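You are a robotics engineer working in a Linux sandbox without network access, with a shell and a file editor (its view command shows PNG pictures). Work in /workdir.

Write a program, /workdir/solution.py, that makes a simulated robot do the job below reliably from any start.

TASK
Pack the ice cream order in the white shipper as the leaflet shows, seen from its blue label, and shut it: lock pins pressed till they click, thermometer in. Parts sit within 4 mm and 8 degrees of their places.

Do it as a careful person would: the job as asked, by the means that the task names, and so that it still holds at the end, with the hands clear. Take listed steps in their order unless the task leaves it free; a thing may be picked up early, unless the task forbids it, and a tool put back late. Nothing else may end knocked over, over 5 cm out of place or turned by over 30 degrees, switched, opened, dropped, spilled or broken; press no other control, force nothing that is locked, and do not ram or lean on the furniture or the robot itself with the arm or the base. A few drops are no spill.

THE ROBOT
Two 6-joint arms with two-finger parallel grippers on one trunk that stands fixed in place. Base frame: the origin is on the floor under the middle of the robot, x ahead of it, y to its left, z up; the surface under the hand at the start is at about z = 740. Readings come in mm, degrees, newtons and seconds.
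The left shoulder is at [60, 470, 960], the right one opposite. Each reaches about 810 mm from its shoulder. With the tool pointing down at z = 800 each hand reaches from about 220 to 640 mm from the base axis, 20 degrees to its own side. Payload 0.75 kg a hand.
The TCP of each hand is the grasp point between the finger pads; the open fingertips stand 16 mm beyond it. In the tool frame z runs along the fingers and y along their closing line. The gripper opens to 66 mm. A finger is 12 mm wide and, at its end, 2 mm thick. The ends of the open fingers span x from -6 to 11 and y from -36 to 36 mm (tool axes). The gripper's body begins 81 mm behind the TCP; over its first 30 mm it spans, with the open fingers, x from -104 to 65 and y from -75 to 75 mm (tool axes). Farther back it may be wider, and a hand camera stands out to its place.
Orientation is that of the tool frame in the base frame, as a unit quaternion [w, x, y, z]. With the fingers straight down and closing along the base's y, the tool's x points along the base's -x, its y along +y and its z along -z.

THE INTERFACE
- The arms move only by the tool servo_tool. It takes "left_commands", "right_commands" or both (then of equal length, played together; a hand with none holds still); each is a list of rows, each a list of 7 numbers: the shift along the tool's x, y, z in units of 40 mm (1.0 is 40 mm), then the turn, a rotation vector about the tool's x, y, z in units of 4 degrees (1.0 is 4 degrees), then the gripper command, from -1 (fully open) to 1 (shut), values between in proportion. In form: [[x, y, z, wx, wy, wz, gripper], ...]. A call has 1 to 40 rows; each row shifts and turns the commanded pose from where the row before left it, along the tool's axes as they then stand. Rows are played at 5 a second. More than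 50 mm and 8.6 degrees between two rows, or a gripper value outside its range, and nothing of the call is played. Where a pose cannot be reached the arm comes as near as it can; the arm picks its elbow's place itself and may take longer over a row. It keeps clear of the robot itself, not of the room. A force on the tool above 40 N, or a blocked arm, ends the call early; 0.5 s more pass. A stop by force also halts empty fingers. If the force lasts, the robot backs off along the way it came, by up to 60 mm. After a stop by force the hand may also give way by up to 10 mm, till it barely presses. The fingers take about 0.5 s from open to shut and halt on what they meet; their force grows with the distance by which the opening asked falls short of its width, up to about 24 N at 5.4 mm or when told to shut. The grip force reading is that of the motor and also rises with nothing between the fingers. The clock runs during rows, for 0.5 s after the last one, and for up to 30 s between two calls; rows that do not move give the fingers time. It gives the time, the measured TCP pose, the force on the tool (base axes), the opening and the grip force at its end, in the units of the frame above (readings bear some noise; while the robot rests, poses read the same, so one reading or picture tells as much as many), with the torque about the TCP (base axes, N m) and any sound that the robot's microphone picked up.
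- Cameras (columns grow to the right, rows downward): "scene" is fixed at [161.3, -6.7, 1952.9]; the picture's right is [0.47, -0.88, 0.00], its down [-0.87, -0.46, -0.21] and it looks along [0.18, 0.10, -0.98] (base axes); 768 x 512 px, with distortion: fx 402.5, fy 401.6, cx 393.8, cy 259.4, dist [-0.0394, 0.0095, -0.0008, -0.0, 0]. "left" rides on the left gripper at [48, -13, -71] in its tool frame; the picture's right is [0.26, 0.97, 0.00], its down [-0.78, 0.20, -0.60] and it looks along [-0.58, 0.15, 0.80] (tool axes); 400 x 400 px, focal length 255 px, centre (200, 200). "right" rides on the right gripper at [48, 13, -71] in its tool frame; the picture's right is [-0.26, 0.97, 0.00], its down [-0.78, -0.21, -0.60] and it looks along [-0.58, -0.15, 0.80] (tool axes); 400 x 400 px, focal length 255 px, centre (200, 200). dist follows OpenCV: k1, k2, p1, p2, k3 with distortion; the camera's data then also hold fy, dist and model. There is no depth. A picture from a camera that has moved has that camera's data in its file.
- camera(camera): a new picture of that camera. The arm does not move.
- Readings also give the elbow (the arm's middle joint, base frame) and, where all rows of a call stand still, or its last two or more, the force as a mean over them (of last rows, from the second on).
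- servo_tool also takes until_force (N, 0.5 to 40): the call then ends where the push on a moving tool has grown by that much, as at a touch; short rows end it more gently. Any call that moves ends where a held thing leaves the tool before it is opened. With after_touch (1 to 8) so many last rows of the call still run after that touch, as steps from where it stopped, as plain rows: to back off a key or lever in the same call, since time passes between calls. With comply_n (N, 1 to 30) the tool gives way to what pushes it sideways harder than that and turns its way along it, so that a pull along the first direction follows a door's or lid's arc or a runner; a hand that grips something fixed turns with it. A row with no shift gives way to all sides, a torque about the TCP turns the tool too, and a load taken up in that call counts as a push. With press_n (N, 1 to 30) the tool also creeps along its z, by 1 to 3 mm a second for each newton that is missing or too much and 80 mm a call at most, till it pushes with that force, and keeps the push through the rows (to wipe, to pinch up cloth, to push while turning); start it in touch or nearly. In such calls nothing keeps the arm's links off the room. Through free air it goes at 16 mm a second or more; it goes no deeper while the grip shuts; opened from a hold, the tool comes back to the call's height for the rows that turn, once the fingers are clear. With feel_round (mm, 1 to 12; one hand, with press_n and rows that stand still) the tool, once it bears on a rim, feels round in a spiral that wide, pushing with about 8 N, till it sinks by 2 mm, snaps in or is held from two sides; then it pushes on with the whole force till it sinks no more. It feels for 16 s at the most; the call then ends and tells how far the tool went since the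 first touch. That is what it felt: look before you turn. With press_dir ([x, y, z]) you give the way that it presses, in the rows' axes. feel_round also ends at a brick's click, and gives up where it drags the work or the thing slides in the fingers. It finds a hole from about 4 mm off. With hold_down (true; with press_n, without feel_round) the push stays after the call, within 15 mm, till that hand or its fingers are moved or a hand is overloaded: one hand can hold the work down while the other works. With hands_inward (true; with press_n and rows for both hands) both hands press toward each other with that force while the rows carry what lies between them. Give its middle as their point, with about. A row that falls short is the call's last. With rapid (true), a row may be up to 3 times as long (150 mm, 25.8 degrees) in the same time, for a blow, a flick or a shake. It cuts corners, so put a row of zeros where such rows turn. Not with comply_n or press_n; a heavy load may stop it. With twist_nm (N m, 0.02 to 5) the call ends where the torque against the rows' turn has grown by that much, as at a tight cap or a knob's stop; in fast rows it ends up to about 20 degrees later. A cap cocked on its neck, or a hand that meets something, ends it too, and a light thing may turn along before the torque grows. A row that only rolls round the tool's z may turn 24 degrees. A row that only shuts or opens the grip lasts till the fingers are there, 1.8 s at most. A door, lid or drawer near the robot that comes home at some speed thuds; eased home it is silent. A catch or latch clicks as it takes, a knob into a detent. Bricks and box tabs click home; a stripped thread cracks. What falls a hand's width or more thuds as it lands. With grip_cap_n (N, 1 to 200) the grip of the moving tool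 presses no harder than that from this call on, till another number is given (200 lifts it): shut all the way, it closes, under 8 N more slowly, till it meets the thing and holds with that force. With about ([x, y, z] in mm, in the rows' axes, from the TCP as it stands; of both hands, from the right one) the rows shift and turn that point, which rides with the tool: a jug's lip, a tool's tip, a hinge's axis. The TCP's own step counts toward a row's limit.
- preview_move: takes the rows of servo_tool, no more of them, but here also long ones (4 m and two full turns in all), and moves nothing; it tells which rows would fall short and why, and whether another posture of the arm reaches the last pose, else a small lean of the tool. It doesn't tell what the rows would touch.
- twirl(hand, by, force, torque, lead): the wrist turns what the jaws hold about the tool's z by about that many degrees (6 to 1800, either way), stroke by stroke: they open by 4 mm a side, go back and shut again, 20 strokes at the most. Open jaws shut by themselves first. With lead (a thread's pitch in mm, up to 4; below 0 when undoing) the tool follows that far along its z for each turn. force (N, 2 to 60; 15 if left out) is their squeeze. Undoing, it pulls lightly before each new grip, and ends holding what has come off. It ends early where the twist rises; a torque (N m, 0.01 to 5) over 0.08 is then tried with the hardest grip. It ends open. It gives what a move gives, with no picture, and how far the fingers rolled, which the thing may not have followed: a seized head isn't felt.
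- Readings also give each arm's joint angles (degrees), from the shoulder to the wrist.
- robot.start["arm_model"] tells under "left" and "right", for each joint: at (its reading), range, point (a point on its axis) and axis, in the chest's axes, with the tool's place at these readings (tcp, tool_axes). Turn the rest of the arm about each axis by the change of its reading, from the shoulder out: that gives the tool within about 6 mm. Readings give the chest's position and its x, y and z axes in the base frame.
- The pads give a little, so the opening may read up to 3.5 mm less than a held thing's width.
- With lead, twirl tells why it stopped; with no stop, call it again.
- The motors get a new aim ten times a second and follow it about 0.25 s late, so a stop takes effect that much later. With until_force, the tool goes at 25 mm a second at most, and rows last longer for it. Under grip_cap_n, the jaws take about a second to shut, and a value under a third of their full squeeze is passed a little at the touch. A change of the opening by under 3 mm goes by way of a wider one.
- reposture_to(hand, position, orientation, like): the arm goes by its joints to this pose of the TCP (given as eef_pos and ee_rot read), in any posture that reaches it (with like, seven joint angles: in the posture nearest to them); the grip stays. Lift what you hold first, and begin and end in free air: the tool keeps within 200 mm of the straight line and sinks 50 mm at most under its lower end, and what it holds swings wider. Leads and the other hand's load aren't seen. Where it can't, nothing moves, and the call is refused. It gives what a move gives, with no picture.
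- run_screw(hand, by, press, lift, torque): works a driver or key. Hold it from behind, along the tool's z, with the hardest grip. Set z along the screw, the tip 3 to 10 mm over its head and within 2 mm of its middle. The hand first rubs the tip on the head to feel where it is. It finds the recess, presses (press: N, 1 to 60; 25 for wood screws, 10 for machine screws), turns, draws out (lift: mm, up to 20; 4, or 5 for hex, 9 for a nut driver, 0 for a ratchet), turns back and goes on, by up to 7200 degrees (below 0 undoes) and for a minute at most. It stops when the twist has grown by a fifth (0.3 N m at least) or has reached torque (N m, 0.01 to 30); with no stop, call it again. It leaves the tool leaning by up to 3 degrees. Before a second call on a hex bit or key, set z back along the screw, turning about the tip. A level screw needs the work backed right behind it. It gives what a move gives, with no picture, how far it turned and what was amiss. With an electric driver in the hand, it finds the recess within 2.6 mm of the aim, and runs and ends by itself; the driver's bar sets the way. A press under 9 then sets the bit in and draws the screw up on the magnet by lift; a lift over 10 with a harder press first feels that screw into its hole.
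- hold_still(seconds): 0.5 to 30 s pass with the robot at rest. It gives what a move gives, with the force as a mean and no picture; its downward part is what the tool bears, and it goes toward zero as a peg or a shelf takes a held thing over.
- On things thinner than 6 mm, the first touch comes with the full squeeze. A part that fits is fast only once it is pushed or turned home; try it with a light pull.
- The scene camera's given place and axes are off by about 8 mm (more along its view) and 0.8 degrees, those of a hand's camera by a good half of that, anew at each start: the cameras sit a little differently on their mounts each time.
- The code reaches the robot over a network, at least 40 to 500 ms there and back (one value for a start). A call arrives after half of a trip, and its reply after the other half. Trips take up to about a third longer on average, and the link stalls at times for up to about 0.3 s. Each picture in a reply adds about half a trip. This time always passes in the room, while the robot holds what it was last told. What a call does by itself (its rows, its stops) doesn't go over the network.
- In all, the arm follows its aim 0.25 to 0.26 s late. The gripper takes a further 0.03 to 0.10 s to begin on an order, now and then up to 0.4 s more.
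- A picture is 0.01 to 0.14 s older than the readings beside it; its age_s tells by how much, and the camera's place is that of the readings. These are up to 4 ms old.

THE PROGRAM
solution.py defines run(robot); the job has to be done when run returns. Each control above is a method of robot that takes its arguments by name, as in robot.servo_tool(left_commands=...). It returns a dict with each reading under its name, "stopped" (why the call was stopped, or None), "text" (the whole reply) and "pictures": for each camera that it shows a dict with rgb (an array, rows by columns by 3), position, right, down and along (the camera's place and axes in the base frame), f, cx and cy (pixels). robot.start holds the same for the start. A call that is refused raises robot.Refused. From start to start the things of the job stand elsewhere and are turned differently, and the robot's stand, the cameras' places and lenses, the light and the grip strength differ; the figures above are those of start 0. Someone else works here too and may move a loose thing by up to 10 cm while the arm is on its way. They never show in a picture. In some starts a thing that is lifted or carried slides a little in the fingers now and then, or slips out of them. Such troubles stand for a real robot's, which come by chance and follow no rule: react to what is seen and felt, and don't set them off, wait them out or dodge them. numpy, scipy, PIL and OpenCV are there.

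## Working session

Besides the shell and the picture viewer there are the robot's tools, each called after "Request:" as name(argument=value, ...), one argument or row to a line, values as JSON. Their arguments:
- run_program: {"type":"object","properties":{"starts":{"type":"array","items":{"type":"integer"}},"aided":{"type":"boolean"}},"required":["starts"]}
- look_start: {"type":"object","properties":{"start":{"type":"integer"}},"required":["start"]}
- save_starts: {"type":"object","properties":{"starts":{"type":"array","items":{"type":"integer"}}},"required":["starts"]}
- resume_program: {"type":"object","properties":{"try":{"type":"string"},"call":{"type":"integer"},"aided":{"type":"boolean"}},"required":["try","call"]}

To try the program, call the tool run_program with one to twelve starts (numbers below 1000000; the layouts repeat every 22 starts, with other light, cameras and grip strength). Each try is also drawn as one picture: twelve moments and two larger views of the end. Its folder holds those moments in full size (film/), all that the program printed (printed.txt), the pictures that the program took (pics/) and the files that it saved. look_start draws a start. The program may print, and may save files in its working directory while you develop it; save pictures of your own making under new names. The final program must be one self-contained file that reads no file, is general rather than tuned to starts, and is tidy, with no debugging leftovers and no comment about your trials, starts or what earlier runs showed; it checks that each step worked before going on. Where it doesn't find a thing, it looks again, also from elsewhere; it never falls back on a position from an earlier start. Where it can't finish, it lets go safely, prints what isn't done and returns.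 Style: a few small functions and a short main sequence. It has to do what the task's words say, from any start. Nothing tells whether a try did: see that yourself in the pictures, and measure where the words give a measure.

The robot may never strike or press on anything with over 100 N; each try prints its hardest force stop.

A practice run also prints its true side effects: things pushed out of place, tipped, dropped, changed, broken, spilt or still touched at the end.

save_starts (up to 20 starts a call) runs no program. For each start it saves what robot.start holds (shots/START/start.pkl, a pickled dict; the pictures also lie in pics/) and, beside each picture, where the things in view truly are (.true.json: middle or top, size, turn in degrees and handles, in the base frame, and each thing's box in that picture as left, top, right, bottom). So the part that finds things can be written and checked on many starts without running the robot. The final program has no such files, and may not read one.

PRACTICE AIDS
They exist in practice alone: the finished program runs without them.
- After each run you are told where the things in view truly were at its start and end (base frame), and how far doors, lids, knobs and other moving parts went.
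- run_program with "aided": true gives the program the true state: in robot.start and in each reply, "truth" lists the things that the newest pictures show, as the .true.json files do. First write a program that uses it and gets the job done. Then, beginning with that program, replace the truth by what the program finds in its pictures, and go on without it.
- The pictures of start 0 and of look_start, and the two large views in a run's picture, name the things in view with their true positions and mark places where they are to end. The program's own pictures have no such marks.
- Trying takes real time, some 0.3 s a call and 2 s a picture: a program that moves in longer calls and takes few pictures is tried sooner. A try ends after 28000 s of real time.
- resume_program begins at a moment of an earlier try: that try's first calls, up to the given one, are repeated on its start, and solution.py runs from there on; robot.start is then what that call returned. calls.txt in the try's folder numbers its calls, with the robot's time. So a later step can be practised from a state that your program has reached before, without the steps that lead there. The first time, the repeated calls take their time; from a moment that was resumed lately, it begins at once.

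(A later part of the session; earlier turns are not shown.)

```bash
cd /workdir && cat src/a_geometry.py src/b_shapes.py src/c_kinds.py | head -520
```

```text
"""Packs the ice cream order into the shipper and shuts it.

One Kalman filter holds the errors of both arms and all cameras and the pose of every thing.
It is fed by fitting the things' known edges to the pictures. Each part is fetched, measured
in the hand, set into its seat and checked there. Lengths are in mm and angles in degrees.
"""
import collections
import contextlib
import functools
import itertools
from dataclasses import dataclass, field

import cv2
import numpy as np
from numpy.linalg import inv, norm
from scipy.spatial import cKDTree
from scipy.spatial.transform import Rotation

# ---------------------------------------------------------------- geometry

X, Y, Z = range(3)
BOTH = (1, -1)
TABLE = 740.0
BACK = 740.0  # the table beyond this x is left to the leaflet
RANDOM = np.random.default_rng(0)


class Trouble(Exception):
    """A step did not work out."""


class Unreachable(Trouble):
    """No arm can move a thing as things stand."""


def at(x=0.0, y=0.0, z=0.0):
    """The pose, or poses, of a shift."""
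    shift = np.stack(np.broadcast_arrays(x, y, z), -1)
    pose = np.zeros(shift.shape[:-1] + (4, 4)) + np.eye(4)
    pose[..., :3, 3] = shift
    return pose


def about(axis, angle):
    """The pose, or poses, of a turn about a coordinate axis."""
    angle, i, j = np.radians(angle), (axis + 1) % 3, (axis + 2) % 3
    pose = np.zeros(np.shape(angle) + (4, 4)) + np.eye(4)
    pose[..., i, i] = pose[..., j, j] = np.cos(angle)
    pose[..., j, i], pose[..., i, j] = np.sin(angle), -np.sin(angle)
    return pose


def to_pose(step):
    """The pose of a shift and a rotation vector."""
    pose = at(*step[:3])
    pose[:3, :3] = cv2.Rodrigues(np.radians(step[3:]))[0]
    return pose


def to_step(pose):
    turn = Rotation.from_matrix(pose[..., :3, :3]).as_rotvec(degrees=True)
    return np.concatenate([pose[..., :3, 3], turn], -1)


def carry(pose, points):
    """Points given in a frame, or in each of many frames, as seen from outside it."""
    moved = np.asarray(points, float) @ np.swapaxes(pose[..., :3, :3], -1, -2)
    return moved + (pose[..., None, :3, 3] if np.ndim(points) > 1 else pose[..., :3, 3])


def unit(vectors):
    return vectors / np.maximum(norm(vectors, axis=-1, keepdims=True), 1e-9)


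def between(start, end, stride, swing=4.0):
    """Poses along the straight way after start, up to and with end."""
    step = to_step(inv(start) @ end)
    count = int(max(norm(step[:3]) / stride, norm(step[3:]) / swing)) + 1
    return np.array([start @ to_pose(step * (k + 1) / count) for k in range(count)])


def grid(*axes):
    """All combinations of the values, one in each row."""
    return np.stack(np.meshgrid(*axes, indexing="ij"), -1).reshape(-1, len(axes)).astype(float)


# ---------------------------------------------------------------- the arms' kinematics

SHOULDER = np.array([60.0, 470.0, 960.0])
ELBOW, FOREARM, HAND = np.array([59.55, 0.0, 300.0]), 300.0, 199.7
JOINT_AXES = (Z, Y, Y, Z, Y, Z)
JOINT_LOW = np.array([-170, -90, 25, -150, 10, -172])
JOINT_HIGH = np.array([170, 68, 148, 150, 123, 172])


def link_frames(side, joints):
    """The frame after each joint; the last is the tool's. side is 1 on the left, else -1."""
    q = np.moveaxis(np.asarray(joints, float), -1, 0)
    steps = (at(*SHOULDER * [1, side, 1]) @ about(Z, -side * q[0]), about(Y, q[1]),
             at(*ELBOW) @ about(Y, q[2]), about(Z, -side * q[3]),
             at(z=FOREARM) @ about(Y, q[4]), about(Z, -side * q[5]) @ at(z=HAND))
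    return list(itertools.accumulate(steps, np.matmul))


def tool_pose(side, joints):
    return link_frames(side, joints)[-1]


def solve_joints(side, poses):
    """Joint angles for tool poses, elbow up; NaN where a pose is too far."""
    wrist = carry(poses, [0, 0, -HAND]) - SHOULDER * [1, side, 1]
    x, y, z = np.moveaxis(wrist, -1, 0)
    span, upper = norm(wrist, axis=-1), norm(ELBOW)
    with np.errstate(invalid="ignore"):
        rise = np.arccos((upper ** 2 + span ** 2 - FOREARM ** 2) / (2 * upper * span))
        bend = np.arccos((span ** 2 - upper ** 2 - FOREARM ** 2) / (2 * upper * FOREARM))
    crank = np.arctan2(ELBOW[X], ELBOW[Z])
    waist, shoulder, elbow = np.degrees(
        [np.arctan2(y, x), np.arctan2(np.hypot(x, y), z) - rise - crank, bend + crank])
    rest = about(Y, -shoulder - elbow) @ about(Z, -waist) @ poses
    roll, pitch, spin = np.degrees([np.arctan2(rest[..., Y, Z], rest[..., X, Z]),
                                    np.arccos(np.clip(rest[..., Z, Z], -1, 1)),
                                    np.arctan2(rest[..., Z, Y], -rest[..., Z, X])])
    return np.stack([-side * waist, shoulder, elbow, -side * roll, pitch, -side * spin], -1)


# ---------------------------------------------------------------- shapes

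class Solid:
    """A convex body between two rings of corners, the lower one first."""

    def __init__(self, low, high, colour=None):
        low, high = np.array(low, float), np.array(high, float)
        self.corners, self.colour = np.vstack([low, high]), colour
        ring = range(len(low))
        self.faces = [np.array([low[i - 1], low[i], high[i], high[i - 1]]) for i in ring]
        self.faces += [low, high]
        anchors = np.array([face[0] for face in self.faces])
        normals = unit(np.array([np.cross(f[1] - f[0], f[2] - f[1]) for f in self.faces]))
        normals *= np.sign(((anchors - self.corners.mean(0)) * normals).sum(1))[:, None]
        self.planes = np.c_[normals, -(normals * anchors).sum(1)]
        self.edges = [(low[i - 1], low[i], normals[i], normals[-2]) for i in ring]
        self.edges += [(high[i - 1], high[i], normals[i], normals[-1]) for i in ring]
        self.edges += [(low[i], high[i], normals[i], normals[(i + 1) % len(low)]) for i in ring]

    def skin(self, count):
        """Random points of the surface with their normals, and the area each stands for."""
        parts = np.array([(face[0], a - face[0], b - face[0], plane[:3])
                          for face, plane in zip(self.faces, self.planes)
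                          for a, b in zip(face[1:], face[2:])])
        areas = norm(np.cross(parts[:, 1], parts[:, 2]), axis=1) / 2
        parts = parts[RANDOM.choice(len(parts), count, p=areas / areas.sum())]
        a, b = np.sort(RANDOM.random((2, count, 1)), 0)
        return parts[:, 0] + a * parts[:, 1] + (b - a) * parts[:, 2], parts[:, 3], areas.sum() / count


def block(x0, x1, y0, y1, z0, z1, colour=None, bevel=0.0):
    (x0, x1), (y0, y1) = sorted((x0, x1)), sorted((y0, y1))
    return Solid(*([(x0 + b, y0 + b, z), (x1 - b, y0 + b, z), (x1 - b, y1 - b, z), (x0 + b, y1 - b, z)]
                   for z, b in ((z0, 0), (z1, bevel))), colour)


def circle(x, y, z, radius, count=24):
    return carry(at(x, y, z) @ about(Z, np.arange(count) * 360 / count), [radius * 1.005, 0, 0])


def drum(z0, z1, r0, r1, colour=None, x=0, y=0):
    return Solid(circle(x, y, z0, r0), circle(x, y, z1, r1), colour)


def lines(*points, facing=(0, 0, 1)):
    """Edges drawn on a surface."""
    return [(a, b, facing, facing) for a, b in zip(points, points[1:])]


def hole(x, y, z, radius):
    ring = circle(x, y, z, radius)
    return lines(*ring, ring[0])


class Shape:
    """Convex solids and drawn edges, with points spread along the edges and over the skin."""

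    def __init__(self, solids, marks=(), outlined=True, rounding=0.0):
        self.solids, self.rounding = solids, rounding
        self.planes = np.vstack([solid.planes for solid in solids]).astype(np.float32)
        self.firsts = np.cumsum([0] + [len(solid.planes) for solid in solids[:-1]])
        self.corners = np.vstack([solid.corners for solid in solids])
        self.low, self.high = self.corners.min(0), self.corners.max(0)
        self.middle = (self.low + self.high) / 2
        self.bulk = max((solid.corners for solid in solids), key=lambda corners: np.ptp(corners, 0).prod()).mean(0)
        self.radius = norm(self.corners - self.middle, axis=1).max()
        self._spread_edges([edge for solid in solids for edge in solid.edges if outlined], list(marks))
        self.points -= rounding * self.sharp[:, None] * self.sides.sum(1) * (1 - self.sides.prod(1).sum(1))[:, None]
        self._spread_skin()

    def _spread_edges(self, edges, marks):
        drawn = np.arange(len(edges) + len(marks)) >= len(edges)
        edges = np.array(edges + marks, float)
        lengths = norm(edges[:, 1] - edges[:, 0], axis=1)
        counts = np.ceil(lengths / np.clip(self.radius / 40, 1.5, 3)).astype(int)
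        along = np.concatenate([(np.arange(n) + 0.5) / n for n in counts])[:, None]
        start, end, one, other = np.moveaxis(np.repeat(edges, counts, 0), 1, 0)
        points, drawn = start + (end - start) * along, np.repeat(drawn, counts)
        left, right, ahead = (self.distance(points + 0.05 * way) < 0
                              for way in (one - other, other - one, one + other))
        sharp = drawn | ((one * other).sum(1) < 0.8)
        real = drawn | ~ahead & ((left == right) | ~sharp)
        self.points, self.tangents = points[real], unit(end - start)[real]
        self.sides, self.sharp = np.stack([one, other], 1)[real], sharp[real]
        self.lengths = np.repeat(lengths / counts, counts)[real]
        self.ranks = np.arange(real.sum()) * 0.618034 % 1

    def _spread_skin(self):
        parts = [(point, normal, solid.colour or "", area) for solid in self.solids
                 for points, normals, area in [solid.skin(400)]
                 for point, normal, free in zip(points, normals, self.distance(points + normals / 10))
                 if free > 0]
        points, normals, colours, areas = map(np.array, zip(*parts))
        order = np.argsort(RANDOM.exponential(size=len(areas)) / areas)
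        chosen = np.concatenate([order[colours[order] == colour][:160] for colour in np.unique(colours)])
        self.skin, self.skin_normals, self.skin_colours = points[chosen], normals[chosen], colours[chosen]

    def distance(self, points):
        """How far points lie outside, at the least; below zero inside."""
        beyond = points @ self.planes[:, :3].T + self.planes[:, 3]
        return np.maximum.reduceat(beyond, self.firsts, -1).min(-1)

    def hides(self, eye, points, margin):
        """Which points the shape, grown by the margin, hides from the eye."""
        hidden = np.zeros(len(points), bool)
        rays, centre = points - eye, self.middle - eye
        near = centre @ centre - (unit(rays) @ centre) ** 2 < (self.radius + 3) ** 2
        if near.any():
            slope = rays[near].astype(np.float32) @ self.planes[:, :3].T + np.float32(1e-6)
            cut = (margin - self.planes @ np.r_[eye, 1]).astype(np.float32) / slope
            enter = np.maximum.reduceat(np.where(slope < 0, cut, 0), self.firsts, 1)
            leave = np.minimum.reduceat(np.where(slope > 0, cut, 1), self.firsts, 1)
            hidden[near] = (enter < leave).any(1)
        return hidden


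def shipper_shape():
    solids = [block(-150, 150, -117, 117, 0, 18, "white"), block(-80, 80, -117.1, -117, 28, 68)]
    marks = []
    for s in BOTH:
        solids += [block(132 * s, 150 * s, -117, 117, 18, 85, "white"),
                   block(-132, 132, 99 * s, 117 * s, 18, 85, "white"),
                   block(99 * s, 111 * s, -78, 78, 18, 46, "white"),
                   block(-99, 99, 66 * s, 78 * s, 18, 46, "white"),
                   block(150 * s, 188 * s, -20, 20, 68, 85, "blue")]
        marks += hole(169 * s, 0, 85, 4.25)
        for t in BOTH:
            solids += [block(77 * s, 132 * s, 78 * t, 99 * t, 18, 92, "white"),
                       block(77 * s, 132 * s, 78 * t, 99 * t, 92, 97, "white", bevel=3.3)]
            marks += lines((99 * s, 2.6 * t, 20), (99 * s, 2.6 * t, 43), facing=(-s, 0, 0))
            for x in (30.4 * t, 35.6 * t):
                marks += lines((x, 66 * s, 20), (x, 66 * s, 43), facing=(0, -s, 0))
    return Shape(solids, marks)


LABEL = Shape([block(-80, 80, -118.5, -118, 28, 68, "blue")])


def lid_shape():
    solids = [block(-150, 150, -117, 117, 0, 36, "white"), block(-45, 45, -22, 22, 36, 56, "blue")]
    solids += [block(150 * s, 188 * s, -20, 20, 0, 12, "blue") for s in BOTH]
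    return Shape(solids, hole(0, 0, 56, 3.5) + hole(169, 0, 12, 5.6) + hole(-169, 0, 12, 5.6))


def tray_solids(x0, x1, y0, y1, wall=3.5):
    return [block(x0, x1, y0, y1, 0, 8, "dark"),
            block(x0, x0 + wall, y0, y1, 8, 16), block(x1 - wall, x1, y0, y1, 8, 16),
            block(x0 + wall, x1 - wall, y0, y0 + wall, 8, 16),
            block(x0 + wall, x1 - wall, y1 - wall, y1, 8, 16)]


RACK_SLOTS = [at(-20, 22, 8), at(-98, -20, 8), at(58, -20, 8)]
PIN_SOCKETS = [(105.2, 20.1, 36), (152.3, -21.9, 36)]
DIAL_SOCKET = (-151.8, 25.2, 54)
TRAY_SLOTS = [at(85, y, 8) for y in (75, 25, -25, -75)]


def rack_shape():
    solids, marks = tray_solids(-180, 180, -47.5, 47.5), []
    for slot, half in zip(RACK_SLOTS, (60, 50, 50)):
        x, y = slot[:2, 3]
        solids += [block(x - half, x + half, y + 2.8 * s, y + 6.5 * s, 8, 17.4) for s in BOTH]
    for (x, y, top), radius, bore in zip(PIN_SOCKETS + [DIAL_SOCKET], (9, 9, 8.1), (4.25, 4.25, 3.3)):
        solids.append(drum(8, top, radius, radius, x=x, y=y))
        marks += hole(x, y, top, bore)
    return Shape(solids, marks)


def tray_shape():
    return Shape(tray_solids(-170, 170, -115, 115) + [
        block(37, 134, slot[Y, 3] + 9.6 * s, slot[Y, 3] + 13.5 * s, 8, 21) for slot in TRAY_SLOTS for s in BOTH])


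def divider_shape(half, slots, slotted):
    """A card with slots that run through the given range of heights."""
    cuts = [-half] + [x + 2.6 * s for x in slots for s in (-1, 1)] + [half]
    whole = (20, 40) if slotted[0] == 0 else (0, 20)
    return Shape([block(-half, half, -2, 2, *whole, "card")]
                 + [block(a, b, -2, 2, *slotted, "card") for a, b in zip(cuts[::2], cuts[1::2])])


FINGERTIP = np.array([3.65, 0.0, 15.9])
PADS = at(*FINGERTIP) @ at(z=-4)


def finger_ring(s, back, width):
    """A finger's cross-section, so far back from its tip, in the tool's frame."""
    far, near = -1.31 - 0.359 * back, 8.62 + 0.204 * back
    inner, outer = s * (width / 2 - 0.05 + 0.1 * back), s * (width / 2 + 1.53 + 0.435 * back)
    return [(x, y, FINGERTIP[Z] - back) for x, y in ((far, inner), (near, inner), (near, outer), (far, outer))]


def fingers_shape(width):
    """Both fingers with the edges that their own camera sees."""
    solids, marks = [], []
    for s in BOTH:
        tip = finger_ring(s, 0, width)
        solids.append(Solid(finger_ring(s, 55, width), tip, "dark"))
        marks += lines(finger_ring(s, 55, width)[0], tip[0], tip[1], facing=(1, 0, 0))
        marks += lines(tip[2], finger_ring(s, 40, width)[2], facing=(1, 0, 0))
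    return Shape(solids, marks, outlined=False)


@functools.cache
def finger_points(width, shut=OPEN):
    """Points on the fingers, and on the way of their tips as they shut to a smaller width."""
    rings = np.array([finger_ring(s, back, width) for s in BOTH for back in (0, 3, 7, 12, 18, 26, 36, 48, 64, 85)]
                     + [finger_ring(s, 0, less) for s in BOTH for less in np.arange(shut, width, 8)])
    return np.vstack([*rings, rings[:, :2].mean(1), rings[:, 2:].mean(1)])


FINGERS = {s: Shape([Solid(finger_ring(s, 80, 0), finger_ring(s, 0, 0))]) for s in BOTH}
PALM = Shape([block(-104, 65, -75, 75, -135, -81)])
PALM_POINTS = np.vstack([grid(np.linspace(-104, 65, 8), np.linspace(-75, 75, 7), [-81]), grid([52], [-15, 15], [-69]),
                         grid([-104, 65], np.linspace(-75, 75, 7), [-112]), grid([-45, 45], [-45, 0, 45], [-150, -190])])
LINKS = {1: Shape([block(-35, 85, -50, 50, 0, 335)]), 2: Shape([block(-35, 35, -45, 45, -30, 330)]),
         4: Shape([block(-35, 35, -40, 40, -30, 70)])}


# ---------------------------------------------------------------- kinds of things

@dataclass
class Grasp:
    """The tool's pose in a thing's frame, the width held, and a cost."""
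    pose: np.ndarray
    width: float
    cost: float = 0.0


def grasps(spot, beyond, width, leans, yaws=(0,), cost=lambda lean: 0.0):
    """Grasps from above whose fingertips reach a little beyond a spot, at several leans."""
    return [Grasp(at(*spot) @ about(Z, yaw) @ about(Y, 180 - lean) @ at(*[0, 0, beyond] - FINGERTIP), width, cost(lean))
            for lean in leans for yaw in yaws]


@dataclass(eq=False)
class Kind:
    """A kind of thing.

    spins are the turns that leave it the same, stances the ways it may be found on a surface, rests the ways
    it may be left there, and sockets its places in the rack. trust tells how exact its edges are, and tips
    by how much it may stand askew.
    """
    shape: Shape
    spins: tuple = (0,)
    grasps: list = field(default_factory=list)
    stances: tuple = (np.eye(4),)
    rests: tuple = (np.eye(4),)
    sockets: tuple = ()
    weight: float = 0.0
    trust: float = 0.7
    tips: float = 3.0


OPEN = 66.0
SLACK = 15.0  # how much wider than a thing the fingers are as they near it
ROUND = tuple(range(0, 360, 15))
LEANS = (-50, -40, -30, -20, -10, 0, 10, 20, 30, 40, 45, 50)


def cup_kind(colour):
    return Kind(Shape([drum(0, 42, 22.1, 26.1, colour), drum(42, 52.1, 27.1, 27.1, colour)], rounding=0.15), ROUND,
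                grasps((0, 0, 46), 7, 54, LEANS), (np.eye(4), at(-26, 0, 22) @ about(Y, 83.3)), weight=0.7)


def divider_kind(shape, hold, sockets):
    return Kind(shape, (0, 180), grasps((hold, 0, 30), 8, 4, LEANS[3:10]), rests=(), sockets=sockets)


def peg_kind(solids, sockets, standing):
    """A stem under a head. It is best held so aslant that the hand's camera sees the stem."""
    (radius, _, neck), top = solids[-1].corners[0], solids[-1].corners[-1, Z]
    rests = at(-(neck + top) / 2, 0, radius) @ about(Y, 90), at(z=top) @ about(Y, 180)
    leans = [-45, *LEANS, 180] + [lean * s for lean in (70, 90, 110, 130, 135, 140) for s in BOTH]
    choices = grasps((0, 0, (neck + top) / 2), 5, 2 * radius, leans,
                     cost=lambda lean: np.clip((radius + 8 - lean) / 10, 0, 3) * (lean > -60))
    choices += grasps((0, 0, 12), 6, np.ptp(solids[0].corners[:, X]), (-160, 160, 180), cost=lambda _: 3)
    return Kind(Shape(solids, rounding=0.18), ROUND, choices, (np.eye(4),) * standing + rests, rests,
                tuple(at(*socket) @ at(z=-neck) for socket in sockets))


SHIPPER = Kind(shipper_shape(), tips=0, grasps=[
    grasp for s in BOTH for grasp in grasps((0, 108 * s, 72), 10, 18, LEANS[4:9], yaws=(0, 180))
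    + grasps((141 * s, 48, 72), 10, 18, LEANS[4:9], yaws=(90, 270))
    + grasps((141 * s, -48, 72), 10, 18, LEANS[4:9], yaws=(90, 270))])
LID = Kind(lid_shape(), (0, 180), grasps((0, 0, 47), 6, 44, LEANS[3:9]), weight=1.2)
RACK = Kind(rack_shape(), trust=0.25, tips=0)
TRAY = Kind(tray_shape(), trust=0.12, tips=0)
LONG = divider_kind(divider_shape(104, (-33, 33), (20, 40)), 0, RACK_SLOTS[:1])
SHORT = divider_kind(divider_shape(71, (0,), (0, 20)), -26, RACK_SLOTS[1:])
CUPS = {"strawberry": cup_kind("pink"), "chocolate": cup_kind("brown"), "pistachio": cup_kind("green")}
BRICK = Kind(Shape([block(-74.6, 74.6, -8.6, 8.6, 0.4, 81.6, "ice")]), (0, 180),
             [grasp for x in (0, -15, -30, -45) for grasp in grasps((x, 0, 74), 6, 18, LEANS[3:], cost=lambda _: x * x / 250)],
             weight=2.1)
PIN = peg_kind([drum(0, 4, 2.2, 3.67), drum(4, 27, 3.67, 3.67, "red"), drum(27, 47, 9.88, 9.88, "red")], PIN_SOCKETS, True)
THERMOMETER = peg_kind([drum(0, 44.5, 2.5, 2.5), drum(44.5, 58.3, 18.92, 18.92)], [DIAL_SOCKET], False)
PRESSES = grasps((4, 0, 48.5), 0, 0, (10, 20, 30))
```

```bash
cd /workdir && cat src/d_belief.py src/e_vision.py | head -360
```

```text
# ---------------------------------------------------------------- what is believed

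class Belief:
    """The mean and covariance of everything uncertain."""

    def __init__(self):
        self.mean, self.cov = np.zeros(0), np.zeros((0, 0))

    def add(self, sigmas):
        slot = slice(len(self.mean), len(self.mean) + len(sigmas))
        self.mean, self.cov = np.pad(self.mean, (0, len(sigmas))), np.pad(self.cov, (0, len(sigmas)))
        self.reset(slot, sigmas)
        return slot

    def reset(self, slot, sigmas):
        self.mean[slot] = self.cov[slot] = self.cov[:, slot] = 0
        self.widen(slot, sigmas)

    def widen(self, slot, sigmas, axes=np.eye(6)):
        self.cov[slot, slot] += axes @ np.diag(np.square(sigmas) + 1e-6) @ axes.T

    def root(self, used):
        """A matrix that turns unit noise into likely changes, as far as they touch the used entries."""
        return np.linalg.solve(np.linalg.cholesky(self.cov[np.ix_(used, used)]), self.cov[used]).T


def turning(pose, axis):
    """The twist, about the base's origin, of a degree's turn about an axis of the pose."""
    (x, y, z), (a, b, c) = pose[:3, 3], np.radians(pose[:3, axis])
    return np.array([y * c - z * b, z * a - x * c, x * b - y * a, a, b, c])


class Body:
    """A frame with an uncertain pose that rides on its parent, if it has one."""

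    def __init__(self, belief, parent=None, local=np.eye(4), sigmas=(0,) * 6):
        self.belief, self.parent, self.base = belief, parent, local
        self.slot = belief.add(sigmas)

    @property
    def local(self):
        return self.base @ to_pose(self.belief.mean[self.slot])

    @property
    def pose(self):
        return self.parent.pose @ self.local if self.parent else self.local

    def twists(self):
        """How each entry of the belief moves this body."""
        twists = self.parent.twists() if self.parent else np.zeros((6, len(self.belief.mean)))
        pose, own = self.pose, twists[:, self.slot]
        own[:3, :3], own[:, 3:] = pose[:3, :3], np.transpose([turning(pose, axis) for axis in (X, Y, Z)])
        return twists

    def put(self, pose, parent=None):
        """Forgets what was known and believes this pose in the base frame."""
        self.parent, self.base = parent, inv(parent.pose) @ pose if parent else pose
        self.belief.reset(self.slot, np.zeros(6))

    def doubt(self, sigmas, frame):
        """Grows less sure of the pose, along and about the axes of the frame."""
        frame, axes = inv(self.pose) @ frame, np.zeros((6, 6))
        axes[:3, :3] = axes[3:, 3:] = frame[:3, :3]
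        axes[:3, 3:] = np.transpose([turning(frame, axis)[:3] for axis in (X, Y, Z)])
        self.belief.widen(self.slot, sigmas, axes)


class Thing(Body):
    """A body that can be seen."""

    def __init__(self, belief, name, kind):
        super().__init__(belief)
        self.name, self.kind, self.shape = name, kind, kind.shape
        self.found, self.misses, self.clicked, self.home = False, 0, False, None

    @property
    def middle(self):
        return carry(self.pose, self.shape.middle)

    def loosen(self, shift, turn, tip=0.0):
        """Allows that the thing has slid and turned on its support, and has tipped."""
        self.doubt([shift, shift, tip / 2, tip, tip, turn], at(*self.middle))


# ---------------------------------------------------------------- seeing

COLOURS = {  # hue, leeway of hue, least and most saturation, least and most brightness
    "white": (0, 999, -1, 0.28, 0.42, 2), "dark": (0, 999, -1, 0.3, -1, 0.55),
    "blue": (218, 14, 0.35, 2, 0.1, 2), "ice": (200, 12, 0.3, 2, 0.2, 2),
    "card": (30, 9, 0.45, 2, 0.1, 2), "pink": (340, 17, 0.18, 0.68, 0.25, 2),
    "brown": (16, 9, 0.35, 2, 0.08, 0.75), "green": (100, 30, 0.25, 2, 0.1, 2),
    "red": (0, 9, 0.55, 2, 0.2, 2)}
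WAYS = 8  # directions of edges that are told apart
MATCH = 0.55  # the share of its edges that shows a thing to be there
MISS = 0.35  # a share below this shows it to be gone
FEW = 8  # fewer points than this tell nothing


def within(values, low, high, soft):
    return np.clip(np.minimum(values - low, high - values) / soft + 0.5, 0, 1)


class View:
    """A picture freed of distortion, with maps of its edges and colours and of what the arms cover."""

    def __init__(self, picture, camera, screens):
        f = picture["f"]
        self.lens = np.array([[f, 0, picture["cx"] - 0.5], [0, picture.get("fy", f), picture["cy"] - 0.5], [0, 0, 1]])
        rgb = np.ascontiguousarray(picture["rgb"], np.float32)
        if "dist" in picture:
            rgb = cv2.undistort(rgb, self.lens, np.array(picture["dist"], float))
        self.image, self.size = cv2.GaussianBlur(rgb, (0, 0), 0.6), np.array(rgb.shape[1::-1])
        self.camera, self.pose, self.shares, self._cues = camera, camera.pose, {}, {}
        covered = np.pad(np.zeros(self.size[::-1] - 2, np.uint8), 1, constant_values=1)
        for shape, pose in screens:
            self.paint(covered, shape, pose)
        self.clear = cv2.dilate(covered, np.ones((7, 7), np.uint8)) == 0

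    def shows(self, thing, least=MATCH):
        """Whether the thing was found where it was believed to be, or None if it is not in view."""
        share = self.shares.get(thing)
        return None if share is None else bool(share >= least)

    def project(self, points):
        seen = carry(inv(self.pose), points) @ self.lens.T
        return seen[..., :2] / np.maximum(seen[..., 2:], 1e-3)

    def paint(self, canvas, shape, pose):
        """Fills the shape's silhouette."""
        for solid in shape.solids:
            corners = carry(inv(self.pose) @ pose, solid.corners)
            front, back = corners[corners[:, Z] >= 3], corners[corners[:, Z] < 3]
            cuts = [a + (b - a) * (a[Z] - 3) / (a[Z] - b[Z]) for a in front for b in back]
            if len(front):
                spots = self.project(carry(self.pose, np.vstack([front, *cuts])))
                cv2.fillConvexPoly(canvas, cv2.convexHull(spots.round().astype(np.int32)), 1)

    def pixels(self, spots):
        u, v = np.moveaxis(np.clip(spots + 0.5, 0, self.size - 1).astype(np.int32), -1, 0)
        return v, u

    def cues(self, reach):
        """Maps that tell, in per cent, whether an edge of each direction, or each colour, is within reach."""
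        if reach not in self._cues:
            if reach < 0:
                cues = np.array([(100 * layer).astype(np.uint8) for layer in (*self._edge_maps(), *self._colour_maps())])
            else:
                disc = cv2.getStructuringElement(cv2.MORPH_ELLIPSE, (2 * reach + 1,) * 2)
                cues = np.array([cv2.GaussianBlur(cv2.dilate(layer, disc), (0, 0), reach / 2 + 0.6)
                                 for layer in self.cues(-1)], np.int8)
                cues[:WAYS] -= (cues[:WAYS].mean(0) * 0.4 + 0.5).astype(np.int8)
            self._cues[reach] = cues * self.clear
        return self._cues[reach]

    def discount(self, parts):
        """Takes out of the cues what the known shapes explain."""
        self._cues = {}
        cues, explained = self.cues(-1), np.zeros((WAYS, *self.clear.shape), np.uint8)
        for shape, pose in parts:
            marks, inside = Marks(self, shape, pose, [], 3000), np.zeros_like(explained[0])
            spots = self.pixels(self.project(carry(pose, marks.points[:marks.count])))
            for turn in (-1, 0, 1):
                explained[((marks.layers[:marks.count] + turn) % WAYS, *spots)] = 1
            self.paint(inside, shape, pose)
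            inside = self.clear & (inside > 0)
            if inside.any():
                tints = cues[WAYS:, inside]
                cues[WAYS:, inside] = tints * (1 - np.median(tints, 1, keepdims=True) / 100)
        for layer, edges in zip(cues, explained):
            layer[cv2.dilate(edges, np.ones((5, 5), np.uint8)) > 0] //= 3

    def _edge_maps(self):
        gx, gy = (cv2.Sobel(self.image, -1, *way) / 8 for way in ((1, 0), (0, 1)))
        xx, xy, yy = (np.einsum("ijk,ijk->ij", a, b) for a, b in ((gx, gx), (gx, gy), (gy, gy)))
        for angle in np.arange(WAYS) * np.pi / WAYS:
            c, s = float(np.cos(angle)), float(np.sin(angle))
            share = (c * c * xx + 2 * c * s * xy + s * s * yy) / (xx + yy + 12)
            yield share * share * share

    def _colour_maps(self):
        hue, saturation, value = cv2.split(cv2.cvtColor(self.image / 255, cv2.COLOR_RGB2HSV))
        for middle, leeway, s0, s1, v0, v1 in COLOURS.values():
            off = abs(hue - middle)
            yield (within(np.minimum(off, 360 - off), -99, leeway, 5)
                   * within(saturation, s0, s1, 0.1) * within(value, v0, v1, 0.1))

    def rate(self, spots, marks, reach):
        """How well the marks would suit the picture at these spots, or at each set of spots."""
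        return self.cues(reach)[(marks.layers, *self.pixels(spots))] @ marks.weights / 100

    def nearest_edges(self, spots, normals, reach):
        """The way along each normal to the likeliest edge, and how distinct that is."""
        steps = np.arange(-reach - 1.5, reach + 1.6, 0.5)
        probes = spots[:, None] + normals[:, None] * steps[:, None]
        aside = normals[:, None, ::-1] * [1.5, -1.5]
        profile = sum(cv2.remap(self.image, (probes + k * aside).astype(np.float32), None, cv2.INTER_LINEAR,
                                borderMode=cv2.BORDER_REPLICATE) for k in (-1, 0, 1)) / 3
        rise = norm(profile[:, 2:] - profile[:, :-2], axis=2)
        before, here, after, steps = rise[:, :-2], rise[:, 1:-1], rise[:, 2:], steps[2:-2]
        merit = ((here > before) & (here >= after) & (here > 3.5)) * np.sqrt(np.minimum(here, 40))
        best = np.arange(len(spots)), (merit * np.exp(-np.square(steps / reach))).argmax(1)
        before, here, after = before[best], here[best], after[best]
        fine = np.clip(0.25 * (before - after) / np.minimum(before - 2 * here + after, -1e-6), -0.5, 0.5)
        return steps[best[1]] + fine, (merit[best] > 0) * np.minimum(here / 20, 1)


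class Marks:
    """Points of a shape that a view should show: first points on edges, then coloured ones."""

    def __init__(self, view, shape, pose, screens=None, most=400):
        eye = carry(inv(pose), view.pose[:3, 3])
        facing = ((eye - shape.points)[:, None] * shape.sides).sum(2) > 0
        edge = np.flatnonzero(np.where(shape.sharp, facing.any(1), facing[:, 0] != facing[:, 1]))
        points = carry(pose, shape.points[edge])
        along = view.project(points + shape.tangents[edge] @ pose[:3, :3].T) - view.project(points)
        need = shape.ranks[edge] / np.minimum(norm(along, axis=1) * shape.lengths[edge] / 3 + 1e-9, 1)
        keep = np.argsort(need)[:(need < 1).sum()]
        keep = keep[self._shown(view, shape, pose, shape.points[edge[keep]], screens)]
        spots, normals, keep = view.project(points[keep]), unit(along[keep])[:, ::-1] * [1, -1], keep[:most]
        self.count, self.normals = len(keep), normals[:most]
        one, other = cKDTree(spots).query_pairs(4.5, output_type="ndarray").T
        rivals = ((abs((normals[one] * normals[other]).sum(1)) > 0.9)
                  & (abs((normals[one] * (spots[one] - spots[other])).sum(1)) > 1))
        self.crowded = np.isin(np.arange(self.count), np.r_[one[rivals], other[rivals]])
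        skin = np.flatnonzero(((unit(eye - shape.skin) * shape.skin_normals).sum(1) > 0.3) & (shape.skin_colours != ""))
        skin = skin[self._shown(view, shape, pose, shape.skin[skin], screens)]
        patches = [skin[shape.skin_colours[skin] == colour][:20] for colour in COLOURS]
        sizes = np.array([len(patch) for patch in patches])
        ways = np.round(np.arctan2(*self.normals.T[::-1]) / np.pi * WAYS).astype(int) % WAYS
        self.points = np.vstack([shape.points[edge[keep]], shape.skin[np.concatenate(patches)]])
        self.layers = np.r_[ways, np.repeat(WAYS + np.arange(len(COLOURS)), sizes)]
        rarity = np.bincount(ways, minlength=WAYS)[ways] ** -0.5
        self.weights = np.r_[rarity / rarity.sum(), 1 / (np.repeat(sizes, sizes) * (sizes > 0).sum())]

    def tint(self, view, pose, undecided):
        """The share of the coloured points that show their colour, unless they are few; white and dark always pass."""
        layers, points = self.layers[self.count:], carry(pose, self.points[self.count:])
        shares = np.where(layers < WAYS + 2, 1, view.cues(-1)[(layers, *view.pixels(view.project(points)))] / 100)
        return shares.mean() if len(shares) >= FEW else undecided

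    @staticmethod
    def _shown(view, shape, pose, points, screens):
        shown = np.ones(len(points), bool)
        if screens is not None:
            shown = view.clear[view.pixels(view.project(carry(pose, points)))]
        for screen, place, margin in [(shape, pose, -0.15 - shape.rounding)] + [(*other, 0.4) for other in screens or ()]:
            if shown.any():
                back = inv(place)
                shown[shown] = ~screen.hides(carry(back, view.pose[:3, 3]), carry(back @ pose, points[shown]), margin)
        return shown


def pixel_slopes(view, points):
    """How the points' pixels move with each entry of a twist."""
    seen = carry(inv(view.pose), points)
    slopes = (np.eye(2, 3) - (seen[:, :2] / seen[:, 2:])[..., None] * [0, 0, 1]) @ view.pose[:3, :3].T
    slopes *= view.lens[0, 0] / seen[:, Z, None, None]
    return np.concatenate([slopes, np.cross(points[:, None], slopes)], 2)


def likeliest_change(view, marks, spots, slopes):
    """Searches, from coarse to fine, the change (in sigmas) that lays the marks on the picture."""
    _, sizes, ways = np.linalg.svd(slopes.reshape(2 * len(spots), -1), full_matrices=False)
    sizes /= np.sqrt(len(spots))
    if sizes[0] < 0.6:
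        return np.zeros(slopes.shape[-1])
    ways, sizes = ways[sizes > 0.2], sizes[sizes > 0.2]
    moves = (slopes @ ways.T).reshape(-1, len(sizes)).T
    reaches = [reach for reach in (5, 2) if sizes[0] > reach] + [0, 0]
    count = int(np.clip(4 * np.prod(np.maximum(1, 5 * sizes / (reaches[0] + 2))), 300, 20000))
    tries = RANDOM.normal(0, 1.3, (count, len(sizes)))
    for reach in reaches:
        scores = view.rate(spots + (tries @ moves).reshape(len(tries), -1, 2), marks, reach)
        best = tries[np.argsort(0.004 * np.square(tries).sum(1) - scores)[:30]]
        jitter = RANDOM.normal(0, np.minimum(0.7, (reach + 1) / 2 / sizes), (20 + 10 * reach, *best.shape))
        tries = np.vstack([best, *(best + jitter)])
    return best[0] @ ways


def fit(view, thing, screens, least):
    """Lays the thing's edges on the picture and, if they and its colour match well enough, learns from that.

    Gives the share of the edges that match, or None if too little of the thing is in view to tell.
    """
    belief, prior = thing.belief, thing.belief.mean

    def assume(mean):
        belief.mean = mean
        view.pose = view.camera.pose
        return thing.pose

    marks = Marks(view, thing.shape, assume(prior), screens, 120)
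    if marks.count < FEW:
        return None
    twists = thing.twists() - view.camera.twists()
    root = belief.root(np.flatnonzero(abs(twists).sum(0) > 1e-6))
    twists = twists @ root
    points = carry(thing.pose, marks.points)
    change = likeliest_change(view, marks, view.project(points), pixel_slopes(view, points) @ twists)
    marks = Marks(view, thing.shape, assume(prior + root @ change), screens)
    share = 0.0
    for reach in (3, 2, 1.5, 1.5) * (marks.count >= FEW):
        points = carry(assume(prior + root @ change), marks.points[:marks.count])
        leeway = 0.7 + 0.3 * view.lens[0, 0] / np.median(norm(points - view.pose[:3, 3], axis=1))
        offsets, distinct = view.nearest_edges(view.project(points), marks.normals, reach * leeway)
        slopes = np.einsum("ij,ijk->ik", marks.normals, pixel_slopes(view, points)) @ twists
        wanted, trust = offsets + slopes @ change, thing.kind.trust * np.where(marks.crowded, 0.15, 1) / leeway ** 2
        for _ in range(4):
            weights = trust * distinct / (1 + np.square((wanted - slopes @ change) * 3 / reach / leeway))
            sureness = np.eye(len(change)) + slopes.T * weights @ slopes
            change = np.linalg.solve(sureness, slopes.T @ (weights * wanted))
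        share = np.mean((abs(wanted - slopes @ change) < leeway) & (distinct > 0)) / (1 - 0.35 * np.mean(distinct == 0))
    share *= min(marks.tint(view, thing.pose, 1) / 0.25, 1)
    if share >= least:
        belief.cov += root @ (inv(sureness) - np.eye(len(change))) @ root.T
        prior = prior + root @ change
    assume(prior)
    return share if share >= least or marks.count >= 2 * FEW else None


def rate_poses(views, shape, poses, reach):
    """How well a shape suits the pictures at each of many similar poses."""
    total, seen = np.zeros(len(poses)), np.zeros(len(poses))
    typical = poses[len(poses) // 2]
    for view in views:
        if view.clear[view.pixels(view.project(carry(poses, shape.middle)))].any():
            marks = Marks(view, shape, typical, most=50 if reach else 120)
            spots = view.project(carry(poses, marks.points))
            total += view.rate(spots, marks, reach) / marks.weights.sum()
            seen += view.clear[view.pixels(spots[:, ::4])].mean(1)
    return total / (seen + 0.5)


def hunt(views, shape, groups):
    """The best few poses, best first, as (rating, pose), refined from groups of similar poses."""
    def best_of(poses, reach):
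        ratings = rate_poses(views, shape, poses, reach)
        return ratings.max(), poses[ratings.argmax()]

    def nearby(pose, stride):
        x, y, yaw = RANDOM.normal(0, stride, (3, 300))
        middle = at(*carry(pose, shape.middle))
        return at(x, y) @ middle @ about(Z, yaw * 50 / shape.radius) @ inv(middle) @ pose

    finds = [best_of(poses, 5) for poses in groups if len(poses)]
    for reach, stride, count in ((2, 3 + shape.radius / 25, 40), (0, 3, 12), (0, 1, 6)):
        finds.sort(key=lambda find: -find[0])
        finds = [best_of(nearby(pose, stride), reach) for _, pose in finds[:count]]
    return sorted(finds, key=lambda find: -find[0])
```

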